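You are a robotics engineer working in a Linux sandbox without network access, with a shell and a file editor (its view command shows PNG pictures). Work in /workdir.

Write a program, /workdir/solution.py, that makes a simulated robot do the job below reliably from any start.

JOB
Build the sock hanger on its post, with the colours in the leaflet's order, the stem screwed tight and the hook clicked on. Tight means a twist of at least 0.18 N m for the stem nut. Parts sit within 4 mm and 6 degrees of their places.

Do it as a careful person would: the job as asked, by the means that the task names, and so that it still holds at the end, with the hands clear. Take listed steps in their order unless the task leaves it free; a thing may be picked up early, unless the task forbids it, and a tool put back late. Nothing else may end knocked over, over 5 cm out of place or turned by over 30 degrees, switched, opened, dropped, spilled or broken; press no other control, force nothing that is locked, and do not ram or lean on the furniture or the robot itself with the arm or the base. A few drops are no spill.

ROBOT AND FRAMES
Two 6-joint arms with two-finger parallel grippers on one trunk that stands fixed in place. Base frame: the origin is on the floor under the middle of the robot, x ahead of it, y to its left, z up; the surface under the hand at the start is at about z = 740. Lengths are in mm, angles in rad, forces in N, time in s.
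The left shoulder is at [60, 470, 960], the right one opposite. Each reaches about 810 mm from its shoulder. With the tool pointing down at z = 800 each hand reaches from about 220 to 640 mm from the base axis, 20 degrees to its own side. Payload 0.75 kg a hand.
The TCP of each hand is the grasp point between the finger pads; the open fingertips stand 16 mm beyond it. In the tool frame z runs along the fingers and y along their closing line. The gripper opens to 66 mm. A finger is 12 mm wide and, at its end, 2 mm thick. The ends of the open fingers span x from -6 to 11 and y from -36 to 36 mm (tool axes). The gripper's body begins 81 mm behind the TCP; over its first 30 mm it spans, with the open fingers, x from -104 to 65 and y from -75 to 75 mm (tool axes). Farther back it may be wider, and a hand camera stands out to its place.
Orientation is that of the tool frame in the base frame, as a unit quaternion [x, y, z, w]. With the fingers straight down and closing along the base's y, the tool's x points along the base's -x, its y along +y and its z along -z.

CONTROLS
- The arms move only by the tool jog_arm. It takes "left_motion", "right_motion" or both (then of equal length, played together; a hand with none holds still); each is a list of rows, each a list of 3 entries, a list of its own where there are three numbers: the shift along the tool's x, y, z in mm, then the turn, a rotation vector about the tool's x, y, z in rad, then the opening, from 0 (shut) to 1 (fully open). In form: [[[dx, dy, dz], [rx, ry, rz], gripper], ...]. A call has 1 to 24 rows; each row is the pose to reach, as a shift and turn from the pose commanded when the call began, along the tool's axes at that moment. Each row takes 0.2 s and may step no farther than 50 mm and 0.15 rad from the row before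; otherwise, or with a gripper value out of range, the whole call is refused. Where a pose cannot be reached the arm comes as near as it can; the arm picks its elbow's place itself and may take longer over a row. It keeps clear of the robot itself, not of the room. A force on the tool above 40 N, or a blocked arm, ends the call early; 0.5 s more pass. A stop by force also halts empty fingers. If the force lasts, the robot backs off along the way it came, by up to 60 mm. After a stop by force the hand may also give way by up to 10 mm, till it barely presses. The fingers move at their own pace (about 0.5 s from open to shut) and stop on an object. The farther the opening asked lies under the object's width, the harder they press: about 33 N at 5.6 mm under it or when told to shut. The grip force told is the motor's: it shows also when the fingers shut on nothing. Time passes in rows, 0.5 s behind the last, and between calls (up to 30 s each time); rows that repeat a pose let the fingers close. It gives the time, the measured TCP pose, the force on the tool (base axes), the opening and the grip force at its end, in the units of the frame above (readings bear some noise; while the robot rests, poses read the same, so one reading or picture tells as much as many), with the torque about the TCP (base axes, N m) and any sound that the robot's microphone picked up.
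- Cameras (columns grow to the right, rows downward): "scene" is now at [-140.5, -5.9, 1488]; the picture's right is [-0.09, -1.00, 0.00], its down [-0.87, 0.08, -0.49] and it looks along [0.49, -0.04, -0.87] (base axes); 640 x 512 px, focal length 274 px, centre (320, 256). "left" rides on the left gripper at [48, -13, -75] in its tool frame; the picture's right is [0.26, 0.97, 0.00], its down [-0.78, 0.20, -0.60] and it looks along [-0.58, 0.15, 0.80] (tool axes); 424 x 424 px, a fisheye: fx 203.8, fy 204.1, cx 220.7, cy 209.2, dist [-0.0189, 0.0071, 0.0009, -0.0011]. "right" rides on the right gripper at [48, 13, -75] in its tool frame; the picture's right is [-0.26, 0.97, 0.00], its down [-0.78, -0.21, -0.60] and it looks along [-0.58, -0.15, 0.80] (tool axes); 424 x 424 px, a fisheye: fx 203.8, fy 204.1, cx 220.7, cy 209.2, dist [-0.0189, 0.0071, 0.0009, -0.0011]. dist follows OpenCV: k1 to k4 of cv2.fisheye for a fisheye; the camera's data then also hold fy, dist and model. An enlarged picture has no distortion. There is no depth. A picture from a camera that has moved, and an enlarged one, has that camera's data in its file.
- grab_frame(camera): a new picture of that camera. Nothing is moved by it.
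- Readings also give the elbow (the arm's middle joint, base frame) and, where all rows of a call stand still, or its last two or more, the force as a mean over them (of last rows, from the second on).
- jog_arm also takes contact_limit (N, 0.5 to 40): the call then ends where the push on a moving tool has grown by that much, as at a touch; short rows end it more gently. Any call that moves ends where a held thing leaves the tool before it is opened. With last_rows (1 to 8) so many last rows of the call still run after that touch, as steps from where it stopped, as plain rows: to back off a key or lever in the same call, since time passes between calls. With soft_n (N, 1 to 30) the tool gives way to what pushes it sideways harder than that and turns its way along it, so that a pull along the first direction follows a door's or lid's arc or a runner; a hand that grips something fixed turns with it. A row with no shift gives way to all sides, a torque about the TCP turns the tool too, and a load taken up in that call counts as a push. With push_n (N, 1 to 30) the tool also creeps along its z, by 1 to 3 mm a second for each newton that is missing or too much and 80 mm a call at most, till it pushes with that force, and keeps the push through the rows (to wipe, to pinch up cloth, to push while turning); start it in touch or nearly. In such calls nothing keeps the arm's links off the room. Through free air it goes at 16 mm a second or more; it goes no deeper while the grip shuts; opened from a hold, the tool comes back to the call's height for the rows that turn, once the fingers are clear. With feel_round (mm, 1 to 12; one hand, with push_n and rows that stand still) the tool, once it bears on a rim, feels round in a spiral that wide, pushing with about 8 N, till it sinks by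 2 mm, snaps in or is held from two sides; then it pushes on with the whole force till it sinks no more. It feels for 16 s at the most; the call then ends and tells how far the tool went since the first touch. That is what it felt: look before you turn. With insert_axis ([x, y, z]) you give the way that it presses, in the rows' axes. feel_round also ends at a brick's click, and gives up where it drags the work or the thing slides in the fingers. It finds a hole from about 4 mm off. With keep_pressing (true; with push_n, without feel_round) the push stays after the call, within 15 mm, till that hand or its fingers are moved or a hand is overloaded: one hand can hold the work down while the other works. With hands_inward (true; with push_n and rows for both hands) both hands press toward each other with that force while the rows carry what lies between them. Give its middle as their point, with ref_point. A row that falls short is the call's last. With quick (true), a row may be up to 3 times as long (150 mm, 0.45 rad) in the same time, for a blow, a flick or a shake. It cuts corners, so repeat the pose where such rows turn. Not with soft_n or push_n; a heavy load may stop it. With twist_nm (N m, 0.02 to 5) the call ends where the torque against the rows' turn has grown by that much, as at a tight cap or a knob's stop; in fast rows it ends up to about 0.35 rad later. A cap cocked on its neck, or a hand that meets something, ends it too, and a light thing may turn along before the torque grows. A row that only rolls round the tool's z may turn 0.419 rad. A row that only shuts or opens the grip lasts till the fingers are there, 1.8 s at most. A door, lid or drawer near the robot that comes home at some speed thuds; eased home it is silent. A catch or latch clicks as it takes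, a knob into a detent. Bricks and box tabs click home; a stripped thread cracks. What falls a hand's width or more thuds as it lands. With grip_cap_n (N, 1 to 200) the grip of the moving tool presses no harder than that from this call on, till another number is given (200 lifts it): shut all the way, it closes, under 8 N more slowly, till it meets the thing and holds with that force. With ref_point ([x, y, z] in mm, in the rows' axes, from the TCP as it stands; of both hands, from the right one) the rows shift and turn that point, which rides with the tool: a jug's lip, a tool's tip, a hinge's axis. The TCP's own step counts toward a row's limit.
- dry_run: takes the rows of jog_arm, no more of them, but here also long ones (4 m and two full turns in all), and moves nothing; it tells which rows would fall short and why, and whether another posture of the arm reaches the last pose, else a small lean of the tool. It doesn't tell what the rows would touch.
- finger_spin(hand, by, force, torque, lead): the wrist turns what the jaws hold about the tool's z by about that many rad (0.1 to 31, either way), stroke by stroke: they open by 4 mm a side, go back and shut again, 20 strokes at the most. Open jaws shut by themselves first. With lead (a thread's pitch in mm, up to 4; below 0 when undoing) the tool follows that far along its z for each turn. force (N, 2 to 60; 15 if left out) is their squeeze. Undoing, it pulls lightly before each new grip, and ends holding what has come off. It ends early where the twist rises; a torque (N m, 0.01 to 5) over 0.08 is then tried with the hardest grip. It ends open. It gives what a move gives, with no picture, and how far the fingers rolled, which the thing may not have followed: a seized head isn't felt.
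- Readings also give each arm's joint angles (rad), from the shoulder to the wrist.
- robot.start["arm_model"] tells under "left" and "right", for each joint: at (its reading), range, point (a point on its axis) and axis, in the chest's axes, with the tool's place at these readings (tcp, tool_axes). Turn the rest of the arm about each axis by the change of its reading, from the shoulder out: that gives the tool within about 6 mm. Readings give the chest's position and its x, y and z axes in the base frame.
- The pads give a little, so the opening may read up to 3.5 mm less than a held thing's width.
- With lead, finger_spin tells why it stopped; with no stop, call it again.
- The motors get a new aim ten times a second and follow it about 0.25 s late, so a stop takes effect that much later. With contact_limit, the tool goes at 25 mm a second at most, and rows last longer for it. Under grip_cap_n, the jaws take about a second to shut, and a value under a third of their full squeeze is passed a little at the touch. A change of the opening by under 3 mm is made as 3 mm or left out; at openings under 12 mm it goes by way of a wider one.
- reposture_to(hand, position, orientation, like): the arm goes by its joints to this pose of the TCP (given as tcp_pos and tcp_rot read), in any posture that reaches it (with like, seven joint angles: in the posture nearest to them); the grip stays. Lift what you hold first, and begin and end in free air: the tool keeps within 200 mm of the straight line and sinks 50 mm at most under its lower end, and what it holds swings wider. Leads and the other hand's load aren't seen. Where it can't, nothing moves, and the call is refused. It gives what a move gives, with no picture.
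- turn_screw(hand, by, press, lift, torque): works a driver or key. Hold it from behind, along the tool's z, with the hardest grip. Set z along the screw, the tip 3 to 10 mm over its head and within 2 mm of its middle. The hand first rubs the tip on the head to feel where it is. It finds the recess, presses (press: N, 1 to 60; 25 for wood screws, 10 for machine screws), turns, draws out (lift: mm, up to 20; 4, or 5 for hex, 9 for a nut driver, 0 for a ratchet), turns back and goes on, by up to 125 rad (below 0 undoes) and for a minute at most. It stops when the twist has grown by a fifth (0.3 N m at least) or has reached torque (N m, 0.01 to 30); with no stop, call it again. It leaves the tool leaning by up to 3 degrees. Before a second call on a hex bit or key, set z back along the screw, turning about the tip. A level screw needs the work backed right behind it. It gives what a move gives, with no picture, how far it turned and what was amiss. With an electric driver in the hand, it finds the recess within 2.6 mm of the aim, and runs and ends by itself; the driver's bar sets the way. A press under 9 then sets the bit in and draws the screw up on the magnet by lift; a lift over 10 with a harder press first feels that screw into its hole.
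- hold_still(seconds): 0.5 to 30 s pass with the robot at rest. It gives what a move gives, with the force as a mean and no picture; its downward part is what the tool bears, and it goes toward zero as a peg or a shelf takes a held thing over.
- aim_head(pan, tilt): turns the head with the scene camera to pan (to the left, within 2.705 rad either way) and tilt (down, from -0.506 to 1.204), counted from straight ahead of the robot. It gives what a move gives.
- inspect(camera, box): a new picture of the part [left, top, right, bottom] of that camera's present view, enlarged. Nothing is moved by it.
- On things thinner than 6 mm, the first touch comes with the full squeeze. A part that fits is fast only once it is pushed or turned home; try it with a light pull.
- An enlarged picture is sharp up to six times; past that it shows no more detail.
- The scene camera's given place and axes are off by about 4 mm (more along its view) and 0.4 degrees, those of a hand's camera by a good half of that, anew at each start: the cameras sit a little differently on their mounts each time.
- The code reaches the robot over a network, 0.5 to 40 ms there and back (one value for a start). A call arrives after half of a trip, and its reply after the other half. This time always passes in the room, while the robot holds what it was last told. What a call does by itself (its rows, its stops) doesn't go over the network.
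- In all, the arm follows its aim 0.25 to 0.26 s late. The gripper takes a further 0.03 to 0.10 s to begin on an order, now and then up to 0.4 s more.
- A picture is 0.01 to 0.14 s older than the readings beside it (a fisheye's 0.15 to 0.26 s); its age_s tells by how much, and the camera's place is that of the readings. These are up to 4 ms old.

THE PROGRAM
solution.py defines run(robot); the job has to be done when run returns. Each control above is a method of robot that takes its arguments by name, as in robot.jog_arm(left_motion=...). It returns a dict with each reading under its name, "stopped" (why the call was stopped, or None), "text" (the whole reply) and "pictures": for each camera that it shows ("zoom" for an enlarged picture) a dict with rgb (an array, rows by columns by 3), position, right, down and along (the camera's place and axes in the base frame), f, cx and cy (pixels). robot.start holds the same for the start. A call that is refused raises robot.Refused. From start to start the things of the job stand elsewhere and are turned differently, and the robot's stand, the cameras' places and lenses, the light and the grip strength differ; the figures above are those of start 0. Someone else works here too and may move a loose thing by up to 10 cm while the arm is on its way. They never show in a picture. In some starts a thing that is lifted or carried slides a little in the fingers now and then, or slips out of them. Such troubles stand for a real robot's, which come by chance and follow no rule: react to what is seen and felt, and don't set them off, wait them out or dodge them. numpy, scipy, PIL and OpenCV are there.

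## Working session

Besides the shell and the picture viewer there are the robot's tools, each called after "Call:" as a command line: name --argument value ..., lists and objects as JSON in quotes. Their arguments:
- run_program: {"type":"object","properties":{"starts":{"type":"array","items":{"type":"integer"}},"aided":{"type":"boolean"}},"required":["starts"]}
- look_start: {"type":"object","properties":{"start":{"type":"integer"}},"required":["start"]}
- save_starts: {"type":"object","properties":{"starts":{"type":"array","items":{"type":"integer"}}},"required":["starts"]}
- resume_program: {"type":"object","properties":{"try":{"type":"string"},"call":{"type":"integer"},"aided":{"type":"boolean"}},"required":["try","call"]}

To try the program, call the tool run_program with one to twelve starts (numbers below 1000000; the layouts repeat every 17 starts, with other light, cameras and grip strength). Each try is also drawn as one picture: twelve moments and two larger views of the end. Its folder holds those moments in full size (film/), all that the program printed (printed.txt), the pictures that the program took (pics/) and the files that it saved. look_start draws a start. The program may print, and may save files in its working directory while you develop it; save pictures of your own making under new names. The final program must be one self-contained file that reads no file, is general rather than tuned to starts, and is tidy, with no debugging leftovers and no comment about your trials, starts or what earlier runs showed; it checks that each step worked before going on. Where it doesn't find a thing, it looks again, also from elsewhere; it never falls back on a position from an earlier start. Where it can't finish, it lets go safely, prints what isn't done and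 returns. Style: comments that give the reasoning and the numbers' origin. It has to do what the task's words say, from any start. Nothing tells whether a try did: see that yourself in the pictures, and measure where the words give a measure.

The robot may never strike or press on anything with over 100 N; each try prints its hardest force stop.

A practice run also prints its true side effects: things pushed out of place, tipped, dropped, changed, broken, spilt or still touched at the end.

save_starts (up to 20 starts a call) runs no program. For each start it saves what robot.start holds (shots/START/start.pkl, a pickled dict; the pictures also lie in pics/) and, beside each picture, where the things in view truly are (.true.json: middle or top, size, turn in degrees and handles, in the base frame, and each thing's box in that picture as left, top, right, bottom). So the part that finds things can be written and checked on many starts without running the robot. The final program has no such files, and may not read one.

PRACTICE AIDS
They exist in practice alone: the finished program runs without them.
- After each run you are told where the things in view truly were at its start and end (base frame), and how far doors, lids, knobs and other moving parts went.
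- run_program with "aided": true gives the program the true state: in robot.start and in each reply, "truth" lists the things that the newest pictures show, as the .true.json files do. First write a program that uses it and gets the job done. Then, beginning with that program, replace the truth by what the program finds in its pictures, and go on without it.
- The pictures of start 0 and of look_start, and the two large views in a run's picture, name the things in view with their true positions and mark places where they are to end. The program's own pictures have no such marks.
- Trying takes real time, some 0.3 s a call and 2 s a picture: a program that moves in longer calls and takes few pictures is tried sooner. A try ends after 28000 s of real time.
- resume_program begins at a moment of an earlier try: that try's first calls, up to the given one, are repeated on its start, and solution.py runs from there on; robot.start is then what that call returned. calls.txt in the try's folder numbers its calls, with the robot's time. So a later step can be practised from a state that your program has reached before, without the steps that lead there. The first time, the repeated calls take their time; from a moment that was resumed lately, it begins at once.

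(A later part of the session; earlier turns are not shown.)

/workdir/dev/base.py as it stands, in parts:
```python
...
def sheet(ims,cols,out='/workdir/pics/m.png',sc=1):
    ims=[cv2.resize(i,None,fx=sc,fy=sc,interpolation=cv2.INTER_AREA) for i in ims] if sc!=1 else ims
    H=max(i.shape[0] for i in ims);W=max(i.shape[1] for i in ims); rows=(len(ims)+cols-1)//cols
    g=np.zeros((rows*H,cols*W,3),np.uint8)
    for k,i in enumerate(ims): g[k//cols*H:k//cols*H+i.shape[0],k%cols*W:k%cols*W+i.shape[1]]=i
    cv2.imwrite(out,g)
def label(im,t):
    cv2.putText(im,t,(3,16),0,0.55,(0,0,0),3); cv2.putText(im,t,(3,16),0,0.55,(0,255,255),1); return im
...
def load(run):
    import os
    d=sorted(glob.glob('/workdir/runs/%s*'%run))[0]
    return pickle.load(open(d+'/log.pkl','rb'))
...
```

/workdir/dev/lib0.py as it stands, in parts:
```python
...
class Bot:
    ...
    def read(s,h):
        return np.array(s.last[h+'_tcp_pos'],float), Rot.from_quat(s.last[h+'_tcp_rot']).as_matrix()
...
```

```bash
cd /workdir && cat dev/base.py dev/spy.py dev/calib.py dev/e5.py dev/show.py dev/build.py dev/see.py
```

```text
import glob, pickle, json, sys, time
for _f in sorted(glob.glob('/workdir/src/[a-y]_*.py')): exec(compile(open(_f).read(),_f,'exec'))
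np.set_printoptions(precision=2, suppress=True, linewidth=200)
def draw(view, items, hiders=(), sc=1):
    im=view.rgb.astype(np.uint8)[:,:,::-1].copy()
    if sc!=1: im=cv2.resize(im,None,fx=sc,fy=sc,interpolation=cv2.INTER_CUBIC)
    for shape,T in items:
        t=Trace(shape,T,view,hiders)
        for (u,v),k in zip((t.uv+0.5)*sc-0.5,t.kind):
            cv2.circle(im,(int(u*16),int(v*16)),12,[(255,0,0),(0,0,255),(0,255,0)][k],-1,cv2.LINE_AA,4)
    return im
def sheet(ims,cols,out='/workdir/pics/m.png',sc=1):
    ims=[cv2.resize(i,None,fx=sc,fy=sc,interpolation=cv2.INTER_AREA) for i in ims] if sc!=1 else ims
    H=max(i.shape[0] for i in ims);W=max(i.shape[1] for i in ims); rows=(len(ims)+cols-1)//cols
    g=np.zeros((rows*H,cols*W,3),np.uint8)
    for k,i in enumerate(ims): g[k//cols*H:k//cols*H+i.shape[0],k%cols*W:k%cols*W+i.shape[1]]=i
    cv2.imwrite(out,g)
def label(im,t):
    cv2.putText(im,t,(3,16),0,0.55,(0,0,0),3); cv2.putText(im,t,(3,16),0,0.55,(0,255,255),1); return im
def reading(r,h): return pose(Rotation.from_quat(r[h+'_tcp_rot']).as_matrix(), r[h+'_tcp_pos'])
def fmt(d): return '%s mm %s deg'%(np.round(d[:3],2),np.round(d[3:]/DEG,2))
def measure(make, x0, data, iters=4, sigma=1.5, hiders=None):
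    """data: list of [views, T]; shape parameters x and poses are fitted together"""
    x=np.array(x0,float)
    for it in range(iters):
        S=make(x); A=np.eye(len(x))*1e-2; b=np.zeros(len(x))
        for n,d in enumerate(data):
            hd=hiders[n] if hiders else ()
            f=refine(S,d[1],d[0],d[1],d[2] if len(d)>2 else spread(10,10),hd,sigmas=(4,2,sigma)); d[1]=f.T
            Js=[];Gs=[];es=[];ws=[]
            for v in d[0]:
                t=Trace(S,f.T,v,hd)
                if len(t.P)<5: continue
                t.search(10); off,sure,J=t.residuals(f.T,sigma*(2 if it<iters-2 else 1))
                G=np.zeros((len(off),len(x)))
                for k in range(len(x)):
                    y=x.copy(); y[k]+=0.01
                    P2=make(y).edges(apply(inv(f.T),v.camera[:3,3]))[0] if False else CACHE(make,y).edges(apply(inv(f.T),v.camera[:3,3]))[0]
                    from scipy.spatial import cKDTree
                    dd,ii=cKDTree(P2).query(t.P); dP=(P2[ii]-t.P)/0.01; dP[dd>0.05]=0
                    G[:,k]=((dP@f.T[:3,:3].T)*J[:,:3]).sum(1)
                Js.append(J);Gs.append(G);es.append(off);ws.append(sure)
            J=np.vstack(Js);G=np.vstack(Gs);e=np.concatenate(es);w=np.concatenate(ws)[:,None]
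            Hp=np.linalg.inv(J.T@(J*w)+np.linalg.inv(d[2] if len(d)>2 else spread(10,10)))
            A+=G.T@(G*w)-G.T@(J*w)@Hp@J.T@(G*w); b+=G.T@(w[:,0]*e)-G.T@(J*w)@Hp@J.T@(w[:,0]*e)
        x+=np.linalg.solve(A,b)
    print('x',x,'sd',np.sqrt(np.diag(np.linalg.inv(A))))
    return x
_c={}
def CACHE(make,y):
    k=(id(make),tuple(y))
    if k not in _c: _c[k]=make(y)
    return _c[k]
def unpack(d):
    v=View.__new__(View); v.__dict__.update(d); v.rgb=d['rgb'].astype(np.float32); v.smooth=cv2.GaussianBlur(v.rgb,(0,0),0.9); v._likeness={}; return v
def load(run):
    import os
    d=sorted(glob.glob('/workdir/runs/%s*'%run))[0]
    return pickle.load(open(d+'/log.pkl','rb'))
def scatter(series,W=420,H=330,title=''):
    im=np.full((H,W,3),255,np.uint8); A=np.vstack([np.c_[x,y] for x,y,c in series if len(x)]); lo,hi=A.min(0),A.max(0); lo,hi=lo-(hi-lo)*.05-1e-6,hi+(hi-lo)*.05+1e-6
    P=lambda x,y:(int((x-lo[0])/(hi[0]-lo[0])*W),int(H-(y-lo[1])/(hi[1]-lo[1])*H))
    for k in(0,1):
        st=10**np.floor(np.log10((hi[k]-lo[k])/3)); st*=5 if (hi[k]-lo[k])/st>20 else 2 if (hi[k]-lo[k])/st>10 else 1
        for t in np.arange(np.ceil(lo[k]/st),hi[k]/st)*st:
            a,b=(P(t,lo[1]),P(t,hi[1])) if k==0 else (P(lo[0],t),P(hi[0],t))
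            cv2.line(im,a,b,(120,)*3 if abs(t)<1e-9 else (220,)*3); cv2.putText(im,'%g'%t,(a[0]+1,a[1]-2),0,.38,(0,0,0))
    for x,y,c in series:
        for a,b in zip(x,y): cv2.circle(im,P(a,b),3,c,-1)
    cv2.putText(im,title,(40,14),0,.5,(0,0,0)); cv2.rectangle(im,(0,0),(W-1,H-1),(0,0,0)); return im


# ---- development logging ----
import pickle
np.set_printoptions(precision=2, suppress=True, linewidth=200)
LOG = []
def note(tag, **k): LOG.append(dict(tag=tag, **k))
def pack(v):
    d = {k: x for k, x in v.__dict__.items() if k not in ('smooth', '_likeness')}
    d['rgb'] = v.rgb.astype(np.uint8)
    return d
def fmt(d): return '%s mm %s deg' % (np.round(d[:3], 2), np.round(d[3:] / DEG, 2))
def save(): pickle.dump(LOG, open('log.pkl', 'wb'))

from scipy.optimize import least_squares
def calibrate(hands, obs, hub):
    def res(x):
        H = nudged(hub, x[:6]); out = [x[3:5] / (0.2 * DEG), x[:3] / 30]
        for k, h in enumerate(hands):
            e = x[6 + 15 * k:21 + 15 * k] * ERROR_SIZES
            out.append(e / ERROR_SIZES)
            for hh, q, given, rel in obs:
                if hh is h:
                    out.append(gap(H, h.true_camera(q, given, e) @ rel) / np.r_[[.4] * 3, [.2 * DEG] * 3])
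        return np.concatenate(out)
    s = least_squares(res, np.r_[np.zeros(6), np.concatenate([h.errors / ERROR_SIZES for h in hands])], loss='soft_l1')
    for k, h in enumerate(hands): h.errors = s.x[6 + 15 * k:21 + 15 * k] * ERROR_SIZES
    return nudged(hub, s.x[:6]), s.fun
def setup(robot, hubxy):
    link = Link(robot); L, R = Hand(link, 'left'), Hand(link, 'right')
    for h in (L, R): h.sync()
    for h in (L, R): h.follow(h.swing(tool_at([330, -450 * h.side, 1000], 0, 0)))
    hub = shift(*hubxy, HUB_LEVEL); obs = []
    for h in (R, L):
        to = heading(hub[:3, 3] - shoulder(h.side))
        for turn, lean, d, up in [(0, 15, 80, 80), (45, 30, 50, 70), (-45, 30, 50, 70), (0, 45, 50, 70), (0, 0, 110, 60), (20, 15, 170, 90)]:
            T = tool_at(hub[:3, 3] - polar(d, to + turn * DEG) + up * EZ, to + turn * DEG, lean * DEG)
            if h.room(T) < 0: print('no room', turn, lean); continue
            h.follow(h.swing(T))
            v = h.look(apply(hub, HUB.corners), 25)
            f = locate(HUB, hub, spread(15, 6), [v], reach=30)
            print(h.name, '%.2f' % f.score, fmt(gap(hub, f.T)))
            if f.score > 0.5:
                obs.append((h, v.joints, v.given, inv(v.camera) @ f.T)); hub, r = calibrate((L, R), obs, hub)
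        h.follow(h.swing(tool_at([330, -450 * h.side, 1000], 0, 0)))
    print('hub', fmt(gap(np.eye(4), hub)), 'rms', r.std())
    for h in (L, R): print(h.name, h.errors[:9] / DEG, h.errors[9:12], h.errors[12:] / DEG, h.lead * 1000)
    return link, L, R, hub

def in_hub(view, hub, hiders):
    """correct the view's camera so that the hub lies where it is believed to be"""
    f = locate(HUB, hub, spread(3, 1.0), [view], hiders, reach=6)
    view.camera = hub @ inv(f.T) @ view.camera
    return f
def run(robot):
    link, L, R, hub = setup(robot, (430, 0))
    A = ARMS['blue']
    arm = shift(314.3 + 6, -277.2, 809.5) @ rot_z(-5 * DEG) @ rot_y(2 * DEG)
    arm = shift(*(hub[:3, 3] - [430, 0, 823])) @ arm
    grasp = shift(16, 0, 19) @ rot_y(np.pi)
    R.grip(30)
    R.follow(R.swing(shift(z=45) @ arm @ grasp))
    v = R.look(apply(arm, [[-10, 20, 0], [-10, -20, 0], [100, 0, 0]])); note('rack', view=pack(v))
    f = locate(A, arm, spread([6, 6, 1], [1, 1, 3]), [v], [(gripper_shape(R.width), v.tool)], reach=12); print('rack', f.score, fmt(gap(arm, f.T))); arm = f.T
    R.follow(R.line(arm @ grasp, 10)); R.settle(arm @ grasp, 1, 2)
    held = inv(R.at) @ arm; held[1, 3] = 0
    R.grip(0, 3); print(R.width, R.told('grasp_force'))
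    R.follow(R.line(shift(z=45) @ R.at, 8)); R.follow(R.line(shift(z=45) @ R.at))
    c = hub[:3, 3]
    L.follow(L.swing(tool_at(c + polar(110, 160 * DEG, 45), -20 * DEG, 50 * DEG)))
    seat = hub @ rot_z(-90 * DEG) @ shift(SOCKET_RADIUS)
    R.follow(R.swing(shift(z=90) @ seat @ inv(held))); R.follow(R.line(shift(z=32) @ seat @ inv(held), 12))
    state = dict(held=held, n=0)
    def see(tag):
        now = R.at @ state['held']; G = gripper_shape(R.width)
        pts = np.vstack([apply(hub, HUB.corners), apply(now, [[0, 0, 14], [30, 0, 14]])])
        vs = [R.look(pts, 4), L.look(pts, 4)]
        hid = [(G, R.at), (gripper_shape(L.width), L.at)]
        fs = [in_hub(v, hub, hid + [(A, now)]) for v in vs]
        tool = vs[0].camera @ inv(R.eye); hid[0] = (G, tool)
        guess = tool @ state['held']
        f = refine(A, guess, vs, guess, spread(3, 3), hid + [(HUB, hub)], sigmas=(12, 8, 4, 2, 1.2))
        for v in vs: note('see', view=pack(v), hub=hub, arm=f.T, tool=tool)
        d = inv(seat) @ f.T; tip = apply(d, [0, 0, -TENON])
        print(tag, 'hub %.2f %.2f arm %.2f' % (fs[0].score, fs[1].score, f.score), 'tip', tip, 'rot', rotvec(d) / DEG, 'held', fmt(gap(state['held'], inv(tool) @ f.T)), 'kin', fmt(gap(R.at, tool)))
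        state['held'] = inv(tool) @ f.T; state['fix'] = R.at @ inv(tool)
        return tip
    def aim(x, y, z): return state['fix'] @ seat @ shift(x, y, TENON + z) @ inv(state['held'])
    def tipnow(): return apply(inv(seat) @ inv(state['fix']) @ R.at @ state['held'], [0, 0, -TENON])
    see('first')
    for x, y, how in [(0, 0, 'plain'), (0.8, 0, 'plain'), (0, 0.8, 'plain'), (-1.5, 0, 'plain'), (0, -1.5, 'plain'), (1.5, 1.5, 'feel'), (-2.5, 1, 'feel'), (0, -3, 'feel')]:
        print('---', x, y, how)
        R.follow(R.line(aim(x, y, 3), 8)); R.settle(aim(x, y, 3), 0.5, 4); print('kin tip', tipnow())
        see('hover'); t = link.reply['time_s']
        if how == 'plain':
            for z in (-2, -8):
                s = R.follow(R.line(aim(x, y, z), 2), rest=False); print('z', z, s, tipnow(), R.told('force'))
        else:
            s = R.send([R.command] * 2, push_n=10, feel_round=4); print(s, tipnow(), link.reply['text'][:500].replace('\n', ' | '), link.reply['time_s'] - t)
            R.sync()
        see('down')
        R.follow(R.line(shift(z=3 - tipnow()[2]) @ R.at, 4))
    save()
exec(open('/workdir/dev/base.py').read())
# show.py run tags cols scale [indices]
L=load(sys.argv[1]); tags=sys.argv[2].split(',')
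E=[(i,e) for i,e in enumerate(L) if 'view' in e and (e['tag'] in tags or tags==['all'])]
if len(sys.argv)>5: E=eval('E[%s]'%sys.argv[5]) if ':' in sys.argv[5] else [E[int(k)] for k in sys.argv[5].split(',')]
sheet([label(e['view']['rgb'][:,:,::-1].copy(),'%s %d'%(e['tag'],i)) for i,e in E],int(sys.argv[3]),sc=float(sys.argv[4]))
print(len(E))
import glob, sys
files = sorted(glob.glob('/workdir/src/[a-y]_*.py')) + (sys.argv[1:] or ['/workdir/src/z_run.py'])
open('/workdir/solution.py', 'w').write(''.join(open(f).read() for f in files))
compile(open('/workdir/solution.py').read(), 'solution.py', 'exec')
exec(open('/workdir/dev/base.py').read())
L=load(sys.argv[1]); E=[(i,e) for i,e in enumerate(L) if e['tag']=='see']
E=eval('E[%s]'%sys.argv[2]); ims=[]
for i,e in E:
    v=unpack(e['view']); A=ARMS['blue']; G=gripper_shape(10.8)
    ims.append(label(draw(v,[(A,e['arm']),(HUB,e['hub'])],[(G,e['tool'])]),str(i)))
sheet(ims,4)
```

View /workdir/start0/pics/000_scene.png

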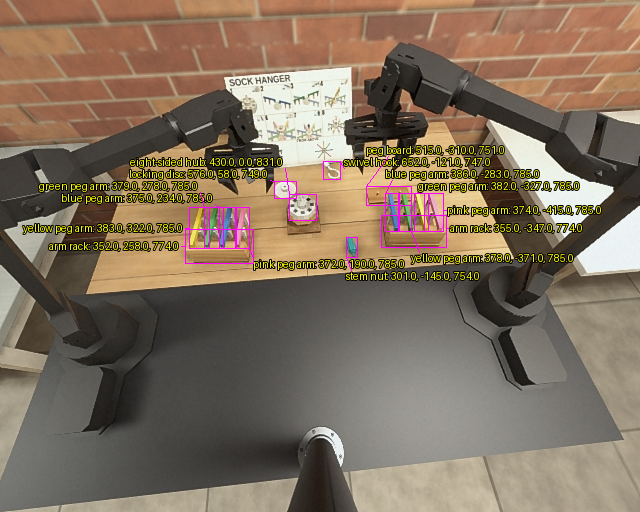

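```bash
cd /workdir && ls pics runs/002_start0/pics runs/003_start0/pics | head -100; cat shots/0/pics/000_scene.true.json | head -c 3500
```

```text
pics:
all0.png
all1.png
m.png
m2.png
m3.png

runs/002_start0/pics:
000_left.json
000_left.png
000_right.json
000_right.png
000_scene.json
000_scene.png
001_zoom.json
001_zoom.png
002_zoom.json
002_zoom.png
003_zoom.json
003_zoom.png
004_zoom.json
004_zoom.png
005_zoom.json
005_zoom.png
006_zoom.json
006_zoom.png
007_zoom.json
007_zoom.png
008_zoom.json
008_zoom.png
009_zoom.json
009_zoom.png

runs/003_start0/pics:
000_left.json
000_left.png
000_right.json
000_right.png
000_scene.json
000_scene.png
004_scene.json
004_scene.png
005_zoom.json
005_zoom.png
006_zoom.json
006_zoom.png
007_zoom.json
007_zoom.png
008_zoom.json
008_zoom.png
009_zoom.json
009_zoom.png
012_right.json
012_right.png
013_zoom.json
013_zoom.png
018_right.json
018_right.png
019_zoom.json
019_zoom.png
020_zoom.json
020_zoom.png
025_right.json
025_right.png
026_zoom.json
026_zoom.png
028_right.json
028_right.png
029_zoom.json
029_zoom.png
{"time_s": 0.0, "things": [{"name": "blue peg arm", "centre": [375.0, 234.0, 785.0], "size": [144.0, 12.0, 71.0], "yaw": -5.0, "tilt": 2, "foot_top_z": [747.0, 823.0], "box": [219, 207, 236, 248]}, {"name": "green peg arm", "centre": [382.0, -327.0, 785.0], "size": [144.0, 12.0, 71.0], "yaw": -5.0, "tilt": 2, "foot_top_z": [747.0, 823.0], "box": [398, 193, 414, 231]}, {"name": "yellow peg arm", "centre": [383.0, 322.0, 785.0], "size": [144.0, 12.0, 71.0], "yaw": -5.0, "tilt": 2, "foot_top_z": [747.0, 823.0], "box": [189, 207, 209, 248]}, {"name": "pink peg arm", "centre": [374.0, -415.0, 785.0], "size": [144.0, 12.0, 71.0], "yaw": -5.0, "tilt": 2, "foot_top_z": [747.0, 823.0], "box": [424, 193, 443, 231]}, {"name": "blue peg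 arm", "centre": [386.0, -283.0, 785.0], "size": [144.0, 12.0, 71.0], "yaw": -5.0, "tilt": 2, "foot_top_z": [747.0, 823.0], "box": [385, 193, 399, 231]}, {"name": "green peg arm", "centre": [379.0, 278.0, 785.0], "size": [144.0, 12.0, 71.0], "yaw": -5.0, "tilt": 2, "foot_top_z": [747.0, 823.0], "box": [204, 207, 223, 248]}, {"name": "yellow peg arm", "centre": [378.0, -371.0, 785.0], "size": [144.0, 12.0, 71.0], "yaw": -5.0, "tilt": 2, "foot_top_z": [747.0, 823.0], "box": [411, 193, 428, 231]}, {"name": "pink peg arm", "centre": [372.0, 190.0, 785.0], "size": [144.0, 12.0, 71.0], "yaw": -5.0, "tilt": 2, "foot_top_z": [747.0, 823.0], "box": [235, 207, 249, 248]}, {"name": "locking disc", "centre": [576.0, 58.0, 749.0], "size": [80.0, 80.0, 18.0], "yaw": -144.0, "tilt": 0, "foot_top_z": [740.0, 758.0], "box": [274, 181, 296, 198]}, {"name": "stem nut", "centre": [301.0, -145.0, 754.0], "size": [28.0, 28.0, 66.0], "yaw": 4.0, "tilt": 90, "foot_top_z": [740.0, 768.0], "box": [346, 237, 357, 257]}, {"name": "swivel hook", "centre": [652.0, -121.0, 747.0], "size": [49.0, 18.0, 91.0], "yaw": -64.0, "tilt": 95, "foot_top_z": [734.0, 760.0], "box": [323, 161, 340, 179]}, {"name": "eight-sided hub", "centre": [430.0, 0.0, 831.0], "size": [82.0, 82.0, 79.0], "yaw": -90.0, "tilt": 0, "foot_top_z": [792.0, 871.0], "box": [289, 194, 316, 220]}, {"name": "arm rack", "centre": [352.0, 258.0, 774.0], "size": [170.0, 120.0, 68.0], "yaw": -95.0, "tilt": 0, "foot_top_z": [740.0, 808.0], "box": [185, 229, 253, 263]}, {"name": "arm rack", "centre": [355.0, -347.0, 774.0], "size": [170.0, 120.0, 68.0], "yaw": -95.0, "tilt": 0, "foot_top_z": [740.0, 808.0], "box": [381, 215, 446, 247]}, {"name": "peg board", "centre": [515.0, -310.0, 751.0], "size": [150.0, 70.0, 23.0], "yaw": -90.0, "tilt": 0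, "foot_top_z": [740.0, 763.0], "box": [366, 186, 411, 205]}]}
```

```bash
cd /workdir && python3 -c "
exec(open('dev/base.py').read())
ims=[cv2.imread(f) for f in sorted(glob.glob('runs/003_start0/pics/00[5-9]_zoom.png'))]+[cv2.imread('runs/002_start0/pics/001_zoom.png')]
sheet(ims,3,sc=1)
"
```

```text
(no output)
```

View /workdir/pics/m.png

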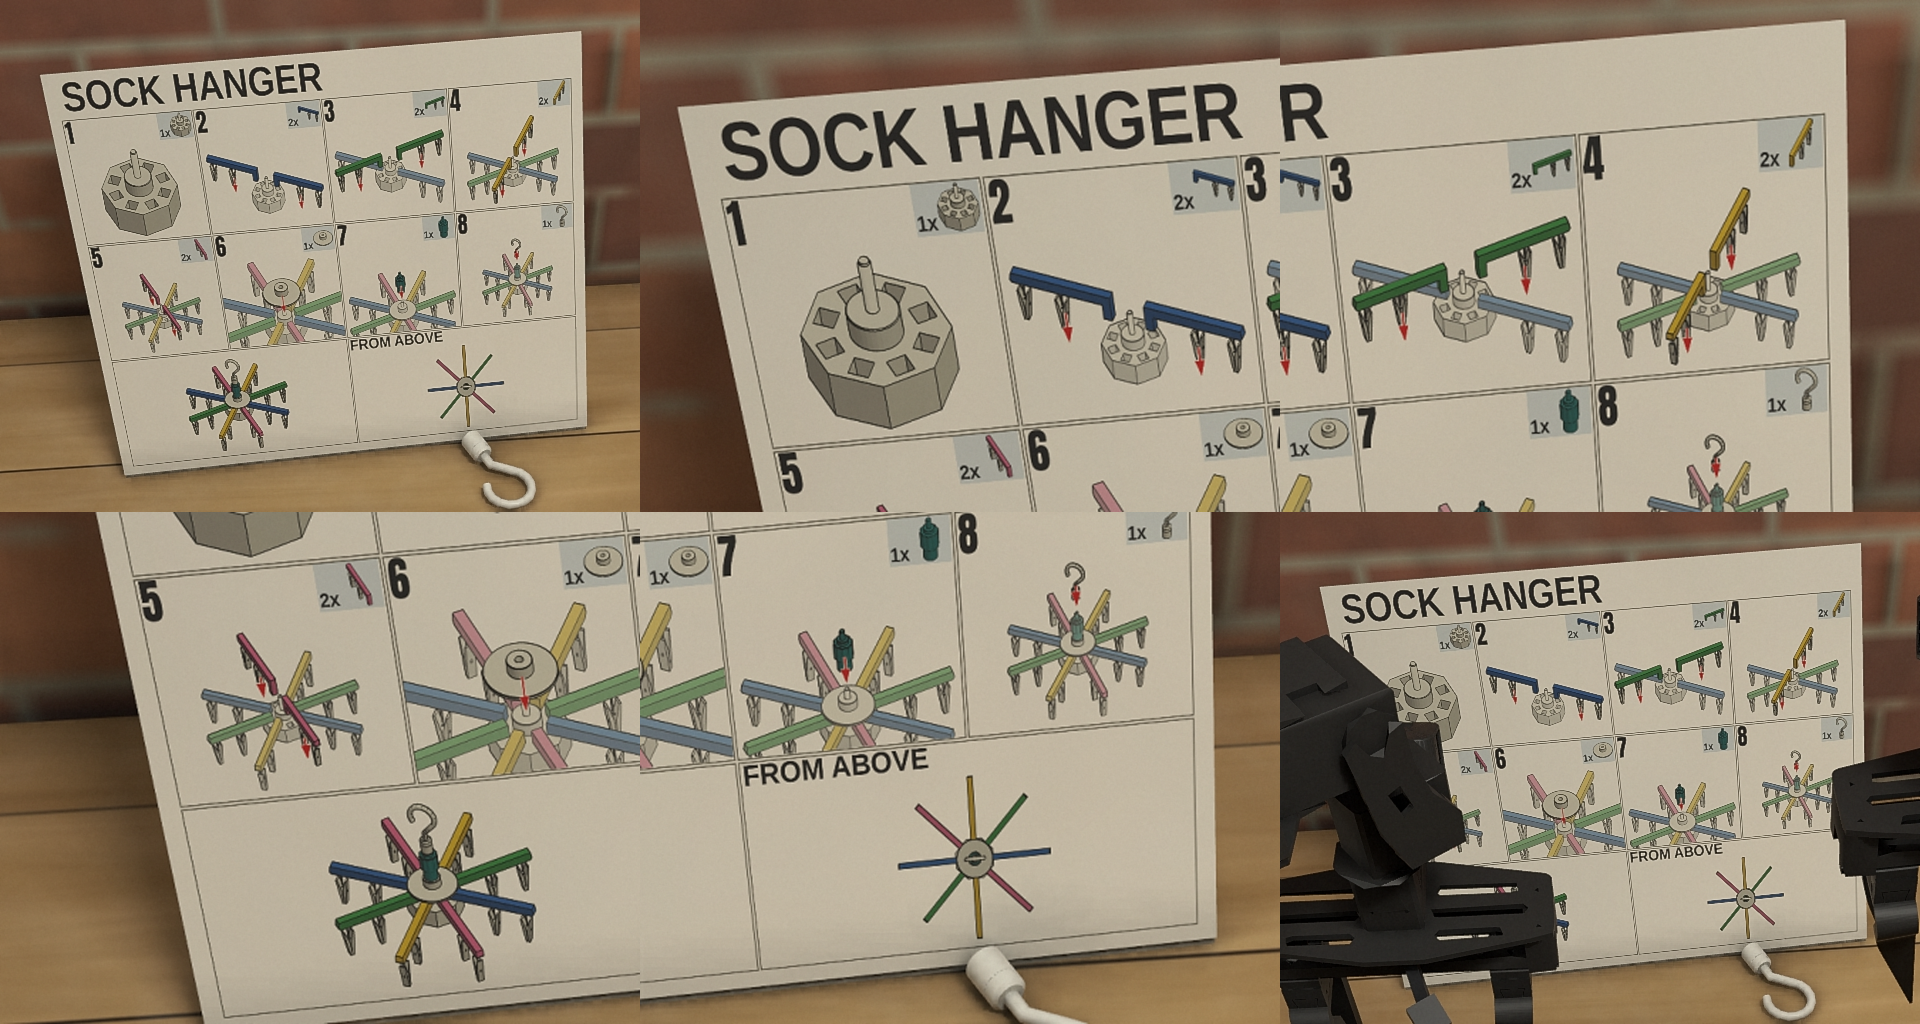

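```bash
cd /workdir && python3 -c "
exec(open('dev/base.py').read())
for r in ('006','007'):
    L=load(r); print(r,[(i,e['tag']) for i,e in enumerate(L) if 'view' in e])
"; python3 dev/show.py 007 all 6 0.7
```

```text
006 [(0, 'hub'), (1, 'grip'), (2, 'grip'), (3, 'grip'), (4, 'grip'), (5, 'grip'), (6, 'grip'), (7, 'grip'), (8, 'own'), (9, 'grip'), (10, 'grips'), (11, 'grip'), (12, 'grips'), (13, 'grip'), (14, 'grips'), (15, 'grip'), (16, 'grips'), (17, 'grip'), (18, 'grips'), (19, 'grip'), (20, 'grips'), (21, 'grip'), (22, 'grips'), (23, 'own'), (24, 'nut'), (25, 'nut'), (26, 'nut'), (27, 'nut'), (28, 'hook'), (29, 'hook'), (30, 'board'), (31, 'board'), (32, 'board'), (33, 'board'), (34, 'board'), (35, 'rack'), (36, 'rack'), (37, 'rack'), (38, 'rack'), (39, 'rack'), (40, 'disc'), (41, 'disc')]
007 [(73, 'rack'), (74, 'rack'), (75, 'rack'), (76, 'rack'), (77, 'own'), (78, 'side'), (79, 'side'), (80, 'side'), (81, 'side'), (82, 'side'), (83, 'side'), (84, 'side'), (85, 'side'), (86, 'own')]
14
```

```bash
cd /workdir && python3 -c "
exec(open('dev/base.py').read())
L=load('006'); M=load('007')
E=[L[i] for i in (35,36,37,38,39,30,24,26,28,40)]+[M[i] for i in (73,75,78,80,83)]
sheet([label(e['view']['rgb'][:,:,::-1].copy(),e['tag']) for e in E],5,sc=0.9)
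"
```

```text
(no output)
```

View /workdir/pics/m.png

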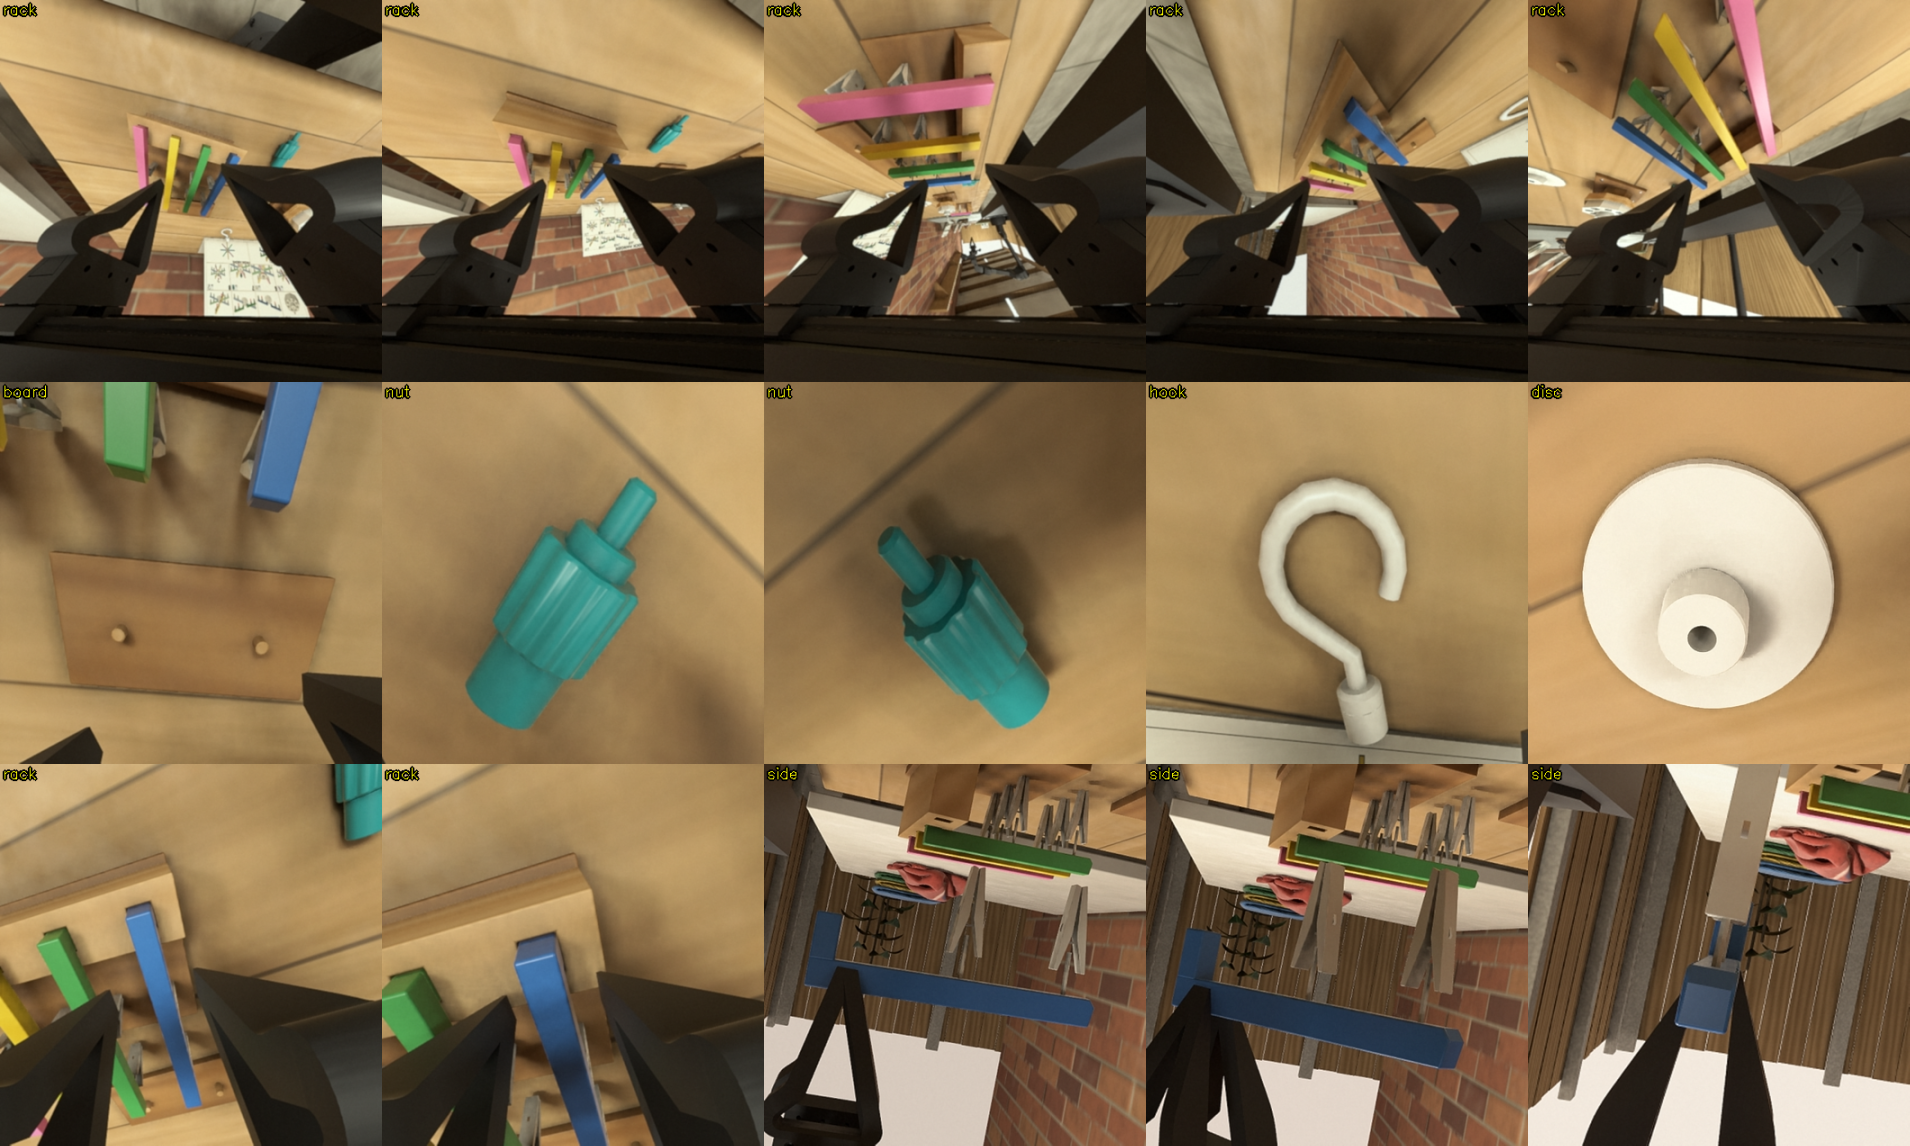

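```bash
cd /workdir && cat dev/e4.py dev/a14.py; cat runs/011_start0/calls.txt | tail -5; python3 - <<'E'
import pickle
s=pickle.load(open('/workdir/shots/0/start.pkl','rb'))
print({k:(v if k not in('pictures','arm_model','text') else '...') for k,v in s.items()})
print({k:{a:(b if a!='rgb' else b.shape) for a,b in v.items()} for k,v in s['pictures'].items()})
E
```

```text
def run(robot):
    link = Link(robot); L, R = Hand(link, 'left'), Hand(link, 'right')
    for h in (L, R): h.sync()
    L.follow(L.swing(tool_at([330, 450, 1000], 0, 0)))
    R.follow(R.swing(tool_at([390, -50, 880], 50 * DEG, 15 * DEG)))
    rng = np.random.default_rng(1); home = R.joints
    mid = SLIDING_LEAD.mean(0); band = SLIDING_LEAD[1] - mid
    for mode in ('post', 'jog', 'lim'):
        for i in range(70):
            q = R.joints; t0 = link.reply['time_s']; c0 = inverse(1, R.command)
            big = (i >= 25) * (rng.random(3) < 0.5)
            u = (band + 0.005) * rng.uniform(-1.3, 1.3, 6) * np.r_[big, 1, 1, 1] + 0.3 * (home - q) * np.r_[big, 1, 1, 1]
            a = q + mid + u
            if mode == 'post':
                C = R.command = forward(1, a)
                link.call("reposture_to", hand='right', position=C[:3, 3].tolist(), orientation=Rotation.from_matrix(C[:3, :3]).as_quat().tolist(), like=list(R.told("joint angles")))
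            else:
                s = R.play([a, a], **({'contact_limit': 40} if mode == 'lim' else {}))
                if s: print(s)
            note(mode, aim=a, c0=c0, q0=q, q=R.joints, dt=link.reply['time_s'] - t0, F=R.told('force'), M=R.told('wrist_torque'), read=R.reading)
    save()
exec(open('/workdir/dev/base.py').read())
L=load('006'); Z=[e for e in L if e['tag']=='hub'][0]; print(Z.keys(), Z['hub'][:3,3] if 'hub' in Z else '')
dz=-2
def nut(p):
    s=Shape('teal',1.0)
    s.cylinder(p[0],0,p[1],edges='bs').cylinder(p[2],p[1],p[3],edges='s').cylinder(p[4],p[3],p[5],edges='ts').cylinder(p[6],p[5],p[7],edges='ts')
    s.ring(p[2]-.5,p[1]).ring(p[2]-.5,p[3]).ring(p[8],0,hole=True)
    return s
def hook(p):
    s=Shape('white',1.0)
    s.cylinder(p[0],0,p[1])
    a=np.linspace(p[5],p[6],10)*DEG
    W=np.vstack([[0,0,p[1]],[0,0,p[2]],np.c_[p[4]*np.sin(a),0*a,p[3]-p[4]*np.cos(a)]])
    for a,b in zip(W,W[1:]):
        z=unit(b-a); s.cylinder(p[7],0,norm(b-a),pose(np.c_[np.cross(EY,z),EY,z],a),'s')
    return s
def disc(p):
    s=Shape('white',1.5)
    s.cylinder(p[0],0,p[1],edges='bt').cylinder(p[2],p[1],p[3],edges='ts').ring(p[4],p[3],hole=True)
    return s
ims=[]
for tag,make,p,T in (('nut',nut,[11,20,14,46,8,52,3.9,66,4.3],shift(301,-146,754+dz)@rot_z(184*DEG)@rot_y(90*DEG)@shift(z=-33)),
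                     ('hook',hook,[8.5,22,33,67,20.5,55,305,3.6],shift(652,-122,747+dz)@rot_z(206*DEG)@rot_y(93*DEG)@rot_z(90*DEG)@shift(z=-45)),
                     ('disc',disc,[40,3,14,18,4.5],shift(576,55,740+dz))):
    S=make(p); data=[]
    for e in L:
        if e['tag']==tag:
            v=unpack(e['view']); cov=spread([4,4,.5],[2,2,3] if tag!='disc' else [.3,.3,.01])
            f=locate(S,T,cov,[v],reach=8); print(tag,'%.2f'%f.score,fmt(gap(T,f.T))); data.append([[v],f.T,cov])
    p=measure(make,p,data,iters=5)
    for d in data:
        ims.append(draw(d[0][0],[(make(p),d[1])])); print(d[1][:3,3],refine(make(p),d[1],d[0],d[1],d[2]).score)
sheet(ims,4)
210 191.2 s jog_arm
211 192.2 s jog_arm
212 193.2 s jog_arm
213 194.1 s jog_arm
214 195.1 s jog_arm
{'stopped': None, 'text': '...', 'time_s': 0.0, 'left_tcp_pos': [332.5, 118.6, 1012.3], 'left_tcp_rot': [0.002, 1.0, 0.005, -0.004], 'left_force': [-0.5, 0.0, -0.5], 'left_wrist_torque': [0.0, -0.02, 0.01], 'left_grip_width': 66.0, 'left_grasp_force': 0.1, 'left_joint angles': [0.911, 0.307, 0.0, 1.316, 0.002, 1.532, 0.906], 'left_elbow': [151.1, 353.0, 1227.9], 'right_tcp_pos': [308.3, -172.5, 1074.7], 'right_tcp_rot': [-0.002, 1.0, -0.006, -0.005], 'right_force': [1.0, 0.4, 0.0], 'right_wrist_torque': [-0.01, -0.02, -0.01], 'right_grip_width': 66.0, 'right_grasp_force': 0.0, 'right_joint angles': [0.876, 0.108, 0.0, 1.388, 0.0, 1.663, 0.871], 'right_elbow': [118.9, -400.0, 1252.1], 'chest position': [-0.0, 0.1, 959.9], 'chest axes': [[1.0, -0.0004, 0.0], [0.0004, 1.0, 0.0], [0.0, 0.0, 1.0]], 'head pan, tilt': [-0.091, 1.054], 'pictures': '...', 'arm_model': '...'}
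{'scene': {'position': array([-140.5,   -5.9, 1488. ]), 'right': array([-0.0907, -0.9959,  0.    ]), 'down': array([-0.8661,  0.0789, -0.4936]), 'along': array([ 0.4915, -0.0448, -0.8697]), 'f': 274.2, 'cx': 320.0, 'cy': 256.0, 'age_s': 0.029, 'rgb': (512, 640, 3)}, 'right': {'position': array([ 261.6, -158.8, 1150.2]), 'right': array([ 0.2544,  0.967 , -0.0145]), 'down': array([ 0.782 , -0.1968,  0.5913]), 'along': array([ 0.5689, -0.1619, -0.8063]), 'f': 203.8, 'cx': 220.7, 'cy': 209.2, 'fy': 204.1, 'dist': array([-0.0189,  0.0071,  0.0009, -0.0011]), 'model': 'fisheye', 'age_s': 0.191, 'rgb': (424, 424, 3)}, 'left': {'position': array([ 286. ,  104.9, 1087.9]), 'right': array([-0.2509,  0.9679,  0.0115]), 'down': array([0.7819, 0.1957, 0.592 ]), 'along': array([ 0.5707,  0.1576, -0.8059]), 'f': 203.8, 'cx': 220.7, 'cy': 209.2, 'fy': 204.1, 'dist': array([-0.0189,  0.0071,  0.0009, -0.0011]), 'model': 'fisheye', 'age_s': 0.233, 'rgb': (424, 424, 3)}}
```

```bash
cd /workdir && sed -n 1,200p runs/010_start0/printed.txt | cut -c1-420 | tail -32
```

```text
kin tip [0.19 1.61 5.02]
hover hub 0.79 0.63 arm 0.71 tip [ 0.12 -0.65  5.11] rot [-4.39  1.64 -0.98] held [-0.15 -0.27 -0.23] mm [4.38 2.04 0.83] deg kin [-1.99  0.03 -0.13] mm [-0.67  0.07 -0.1 ] deg
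z -2 None [0.84 1.22 0.2 ] [14.8, 16.6, 0.6]
z -8 None [-0.67  2.31  0.16] [1.1, 0.8, 14.4]
down hub 0.79 0.62 arm 0.60 tip [-0.56  4.8   0.2 ] rot [ 5.32 -1.09  0.66] held [0.19 0.39 0.1 ] mm [-4.71 -2.27 -0.84] deg kin [-1.95  0.06 -0.34] mm [ 0.   -0.21 -0.27] deg
--- -1.5 0 plain
kin tip [-2.98  0.44  3.79]
hover hub 0.79 0.62 arm 0.65 tip [-3.68 -0.82  4.35] rot [-5.18  2.49  0.1 ] held [ 0.13 -0.32 -0.61] mm [4.74 2.24 0.76] deg kin [-0.53 -0.2  -0.5 ] mm [-0.01  0.23  0.6 ] deg
z -2 None [-2.21  0.25  0.39] [16.3, 17.2, -0.2]
z -8 None [-2.22  0.84  0.06] [3.2, 3.4, 17.5]
down hub 0.79 0.62 arm 0.68 tip [-2.15  0.36  0.15] rot [0.76 1.11 0.28] held [ 0.04 -0.14  0.18] mm [-0.27  0.58 -0.1 ] deg kin [-1.16 -0.66 -0.28] mm [0.16 0.05 0.47] deg
--- 0 -1.5 plain
kin tip [-0.97 -1.85  2.64]
hover hub 0.77 0.62 arm 0.69 tip [-0.2   0.51  2.28] rot [ 3.91 -1.71  0.61] held [-0.36  0.6   0.16] mm [-3.93 -1.58 -0.52] deg kin [-0.89 -0.37 -0.54] mm [-0.01  0.14  0.33] deg
z -2 None [-1.97 -0.1   0.08] [-12.1, -12.4, 4.7]
z -8 None [-3.45  1.28 -0.16] [-5.2, -5.2, 11.0]
down hub 0.78 0.62 arm 0.66 tip [-3.66  0.84  0.15] rot [0.49 1.2  0.18] held [ 0.08  0.19 -0.17] mm [ 0.26 -0.01  0.07] deg kin [-1.43 -0.32 -0.46] mm [0.14 0.13 0.36] deg
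--- 1.5 1.5 feel
kin tip [2.3  0.82 1.53]
hover hub 0.79 0.62 arm 0.72 tip [1.89 0.28 1.72] rot [-0.91  0.7  -0.18] held [ 0.05 -0.26 -0.19] mm [0.89 0.96 0.22] deg kin [-1.45 -0.23 -0.43] mm [ 0.   -0.01  0.31] deg
None [ -1.14   0.47 -22.12] time_s: 153.3 | left_tcp_pos: [336.3, 48.2, 865.6] | left_tcp_rot: [0.142, 0.899, -0.058, 0.41] | left_force: [-1.0, -0.5, -0.2] | left_mean force: [0.0, -0.08, 0.03] | left_wrist_torque: [0.02, -0.01, 0.01] | left_grip_width: 66.0 | left_grasp_force: 0.0 | left_joint angles: [1.232, 0.447, 0.0, 1.888, -1.306, 0.679, 1.946] | left_elbow: [121.0, 296.9, 1204.9] | right_tcp_pos: [430.4, -49.
down hub 0.77 0.61 arm 0.70 tip [  4.93   0.35 -21.57] rot [ 1.27 -3.94  1.22] held [-3.99 -0.3  -0.47] mm [-0.56 -4.56 -1.96] deg kin [-1.55  0.09 -0.35] mm [-0.78 -0.16 -0.29] deg
--- -2.5 1 feel
kin tip [-2.63  0.95  2.76]
hover hub 0.79 0.63 arm 0.61 tip [-8.08 -0.69  3.88] rot [-3.5   5.52 -6.27] held [ 3.87 -0.4  -0.39] mm [3.3  4.67 6.04] deg kin [-1.93 -0.3  -0.18] mm [-0.19 -0.21 -0.78] deg
None [-9.11  4.45  1.03] time_s: 177.4 | left_tcp_pos: [336.3, 48.2, 865.6] | left_tcp_rot: [0.142, 0.899, -0.058, 0.41] | left_force: [0.1, 0.0, -0.1] | left_mean force: [0.05, -0.1, 0.05] | left_wrist_torque: [0.02, -0.02, -0.04] | left_grip_width: 66.0 | left_grasp_force: 0.1 | left_joint angles: [1.232, 0.447, 0.0, 1.888, -1.306, 0.679, 1.946] | left_elbow: [121.0, 296.9, 1204.9] | right_tcp_pos: [436.5, -44.5, 8
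down hub 0.78 0.63 arm 0.43 tip [-4.74  3.63  0.66] rot [ -0.88   1.82 -16.03] held [-2.79 -1.08 -0.02] mm [-1.43 -5.53 10.72] deg kin [-1.79  0.28 -0.19] mm [-0.32 -0.18 -0.35] deg
--- 0 -3 feel
kin tip [ 0.17 -2.86  3.52]
hover hub 0.76 0.61 arm 0.59 tip [-2.26 -0.88  3.54] rot [ 1.31  2.69 15.12] held [ 1.6   1.72 -0.06] mm [ -1.37   2.52 -15.23] deg kin [-1.34 -0.36 -0.46] mm [-0.1   0.03 -0.11] deg
None [-7.44  3.22 -0.92] time_s: 204.7 | left_tcp_pos: [336.4, 48.2, 865.6] | left_tcp_rot: [0.142, 0.899, -0.059, 0.41] | left_force: [0.1, 0.1, 0.0] | left_mean force: [-0.01, -0.04, 0.01] | left_wrist_torque: [0.03, -0.02, -0.01] | left_grip_width: 66.0 | left_grasp_force: 0.1 | left_joint angles: [1.232, 0.447, 0.0, 1.888, -1.306, 0.679, 1.946] | left_elbow: [121.0, 296.9, 1204.9] | right_tcp_pos: [437.0, -43.4, 
down hub 0.78 0.63 arm 0.59 tip [-8.88  3.29  0.92] rot [ 2.84  7.26 15.39] held [ 0.17  0.21 -1.6 ] mm [-0.63  3.47 -0.08] deg kin [-1.29 -0.46 -0.39] mm [-0.12 -0.07 -0.18] deg
```

```bash
cd /workdir && python3 - <<'E'
exec(open('dev/base.py').read())
L=load('011')
for mode in ('post','jog'):
    E=[e for e in L if e['tag']==mode]
    A=np.array([e['aim'] for e in E]);Q0=np.array([e['q0'] for e in E]);Q=np.array([e['q'] for e in E])
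    print(mode)
    for j in range(6):
        d=(Q-Q0)[:,j]*1e3; lead=(A-Q)[:,j]*1e3; u=(A-Q0)[:,j]*1e3
        s=''
        for m in (d<-1.5,d>1.5): s+=' n%2d lead %6.1f sd %4.1f |'%(m.sum(),np.median(lead[m]) if m.any() else 0,lead[m].std() if m.any() else 0)
        m=abs(d)<=0.7
        print(j,s,'still u range',np.percentile(u[m],[3,97]) if m.any() else '')
E
```

```text
post
0  n 4 lead   -1.9 sd  1.2 | n 5 lead    2.9 sd  0.6 | still u range [-2.37  1.75]
1  n 4 lead  -36.3 sd  7.6 | n 4 lead   -5.8 sd  0.8 | still u range [-32.88 -12.51]
2  n 7 lead  -10.2 sd  2.2 | n 8 lead   -0.1 sd  7.1 | still u range [-15.76  -4.93]
3  n24 lead   -1.2 sd  2.7 | n24 lead   -0.3 sd  2.6 | still u range [-6.78  5.84]
4  n19 lead   -2.5 sd  3.3 | n23 lead   -3.1 sd  3.9 | still u range [-9.89  3.7 ]
5  n23 lead    1.0 sd  2.8 | n26 lead    1.3 sd  3.2 | still u range [-2.33  6.02]
jog
0  n 6 lead   -3.1 sd  0.8 | n 6 lead    1.8 sd  2.5 | still u range [-1.61  1.27]
1  n 3 lead  -37.1 sd  3.5 | n 2 lead   -9.1 sd  1.3 | still u range [-24.18 -18.  ]
2  n 5 lead   -3.8 sd  3.2 | n 7 lead   -7.9 sd  5.0 | still u range [-6.84  1.39]
3  n22 lead    0.4 sd  2.3 | n25 lead    1.5 sd  2.9 | still u range [-5.96  8.84]
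4  n26 lead   -2.9 sd  5.1 | n21 lead   -4.2 sd  3.9 | still u range [-9.68  4.25]
5  n28 lead    0.6 sd  3.6 | n24 lead   -1.1 sd  3.4 | still u range [-6.64  7.5 ]
```

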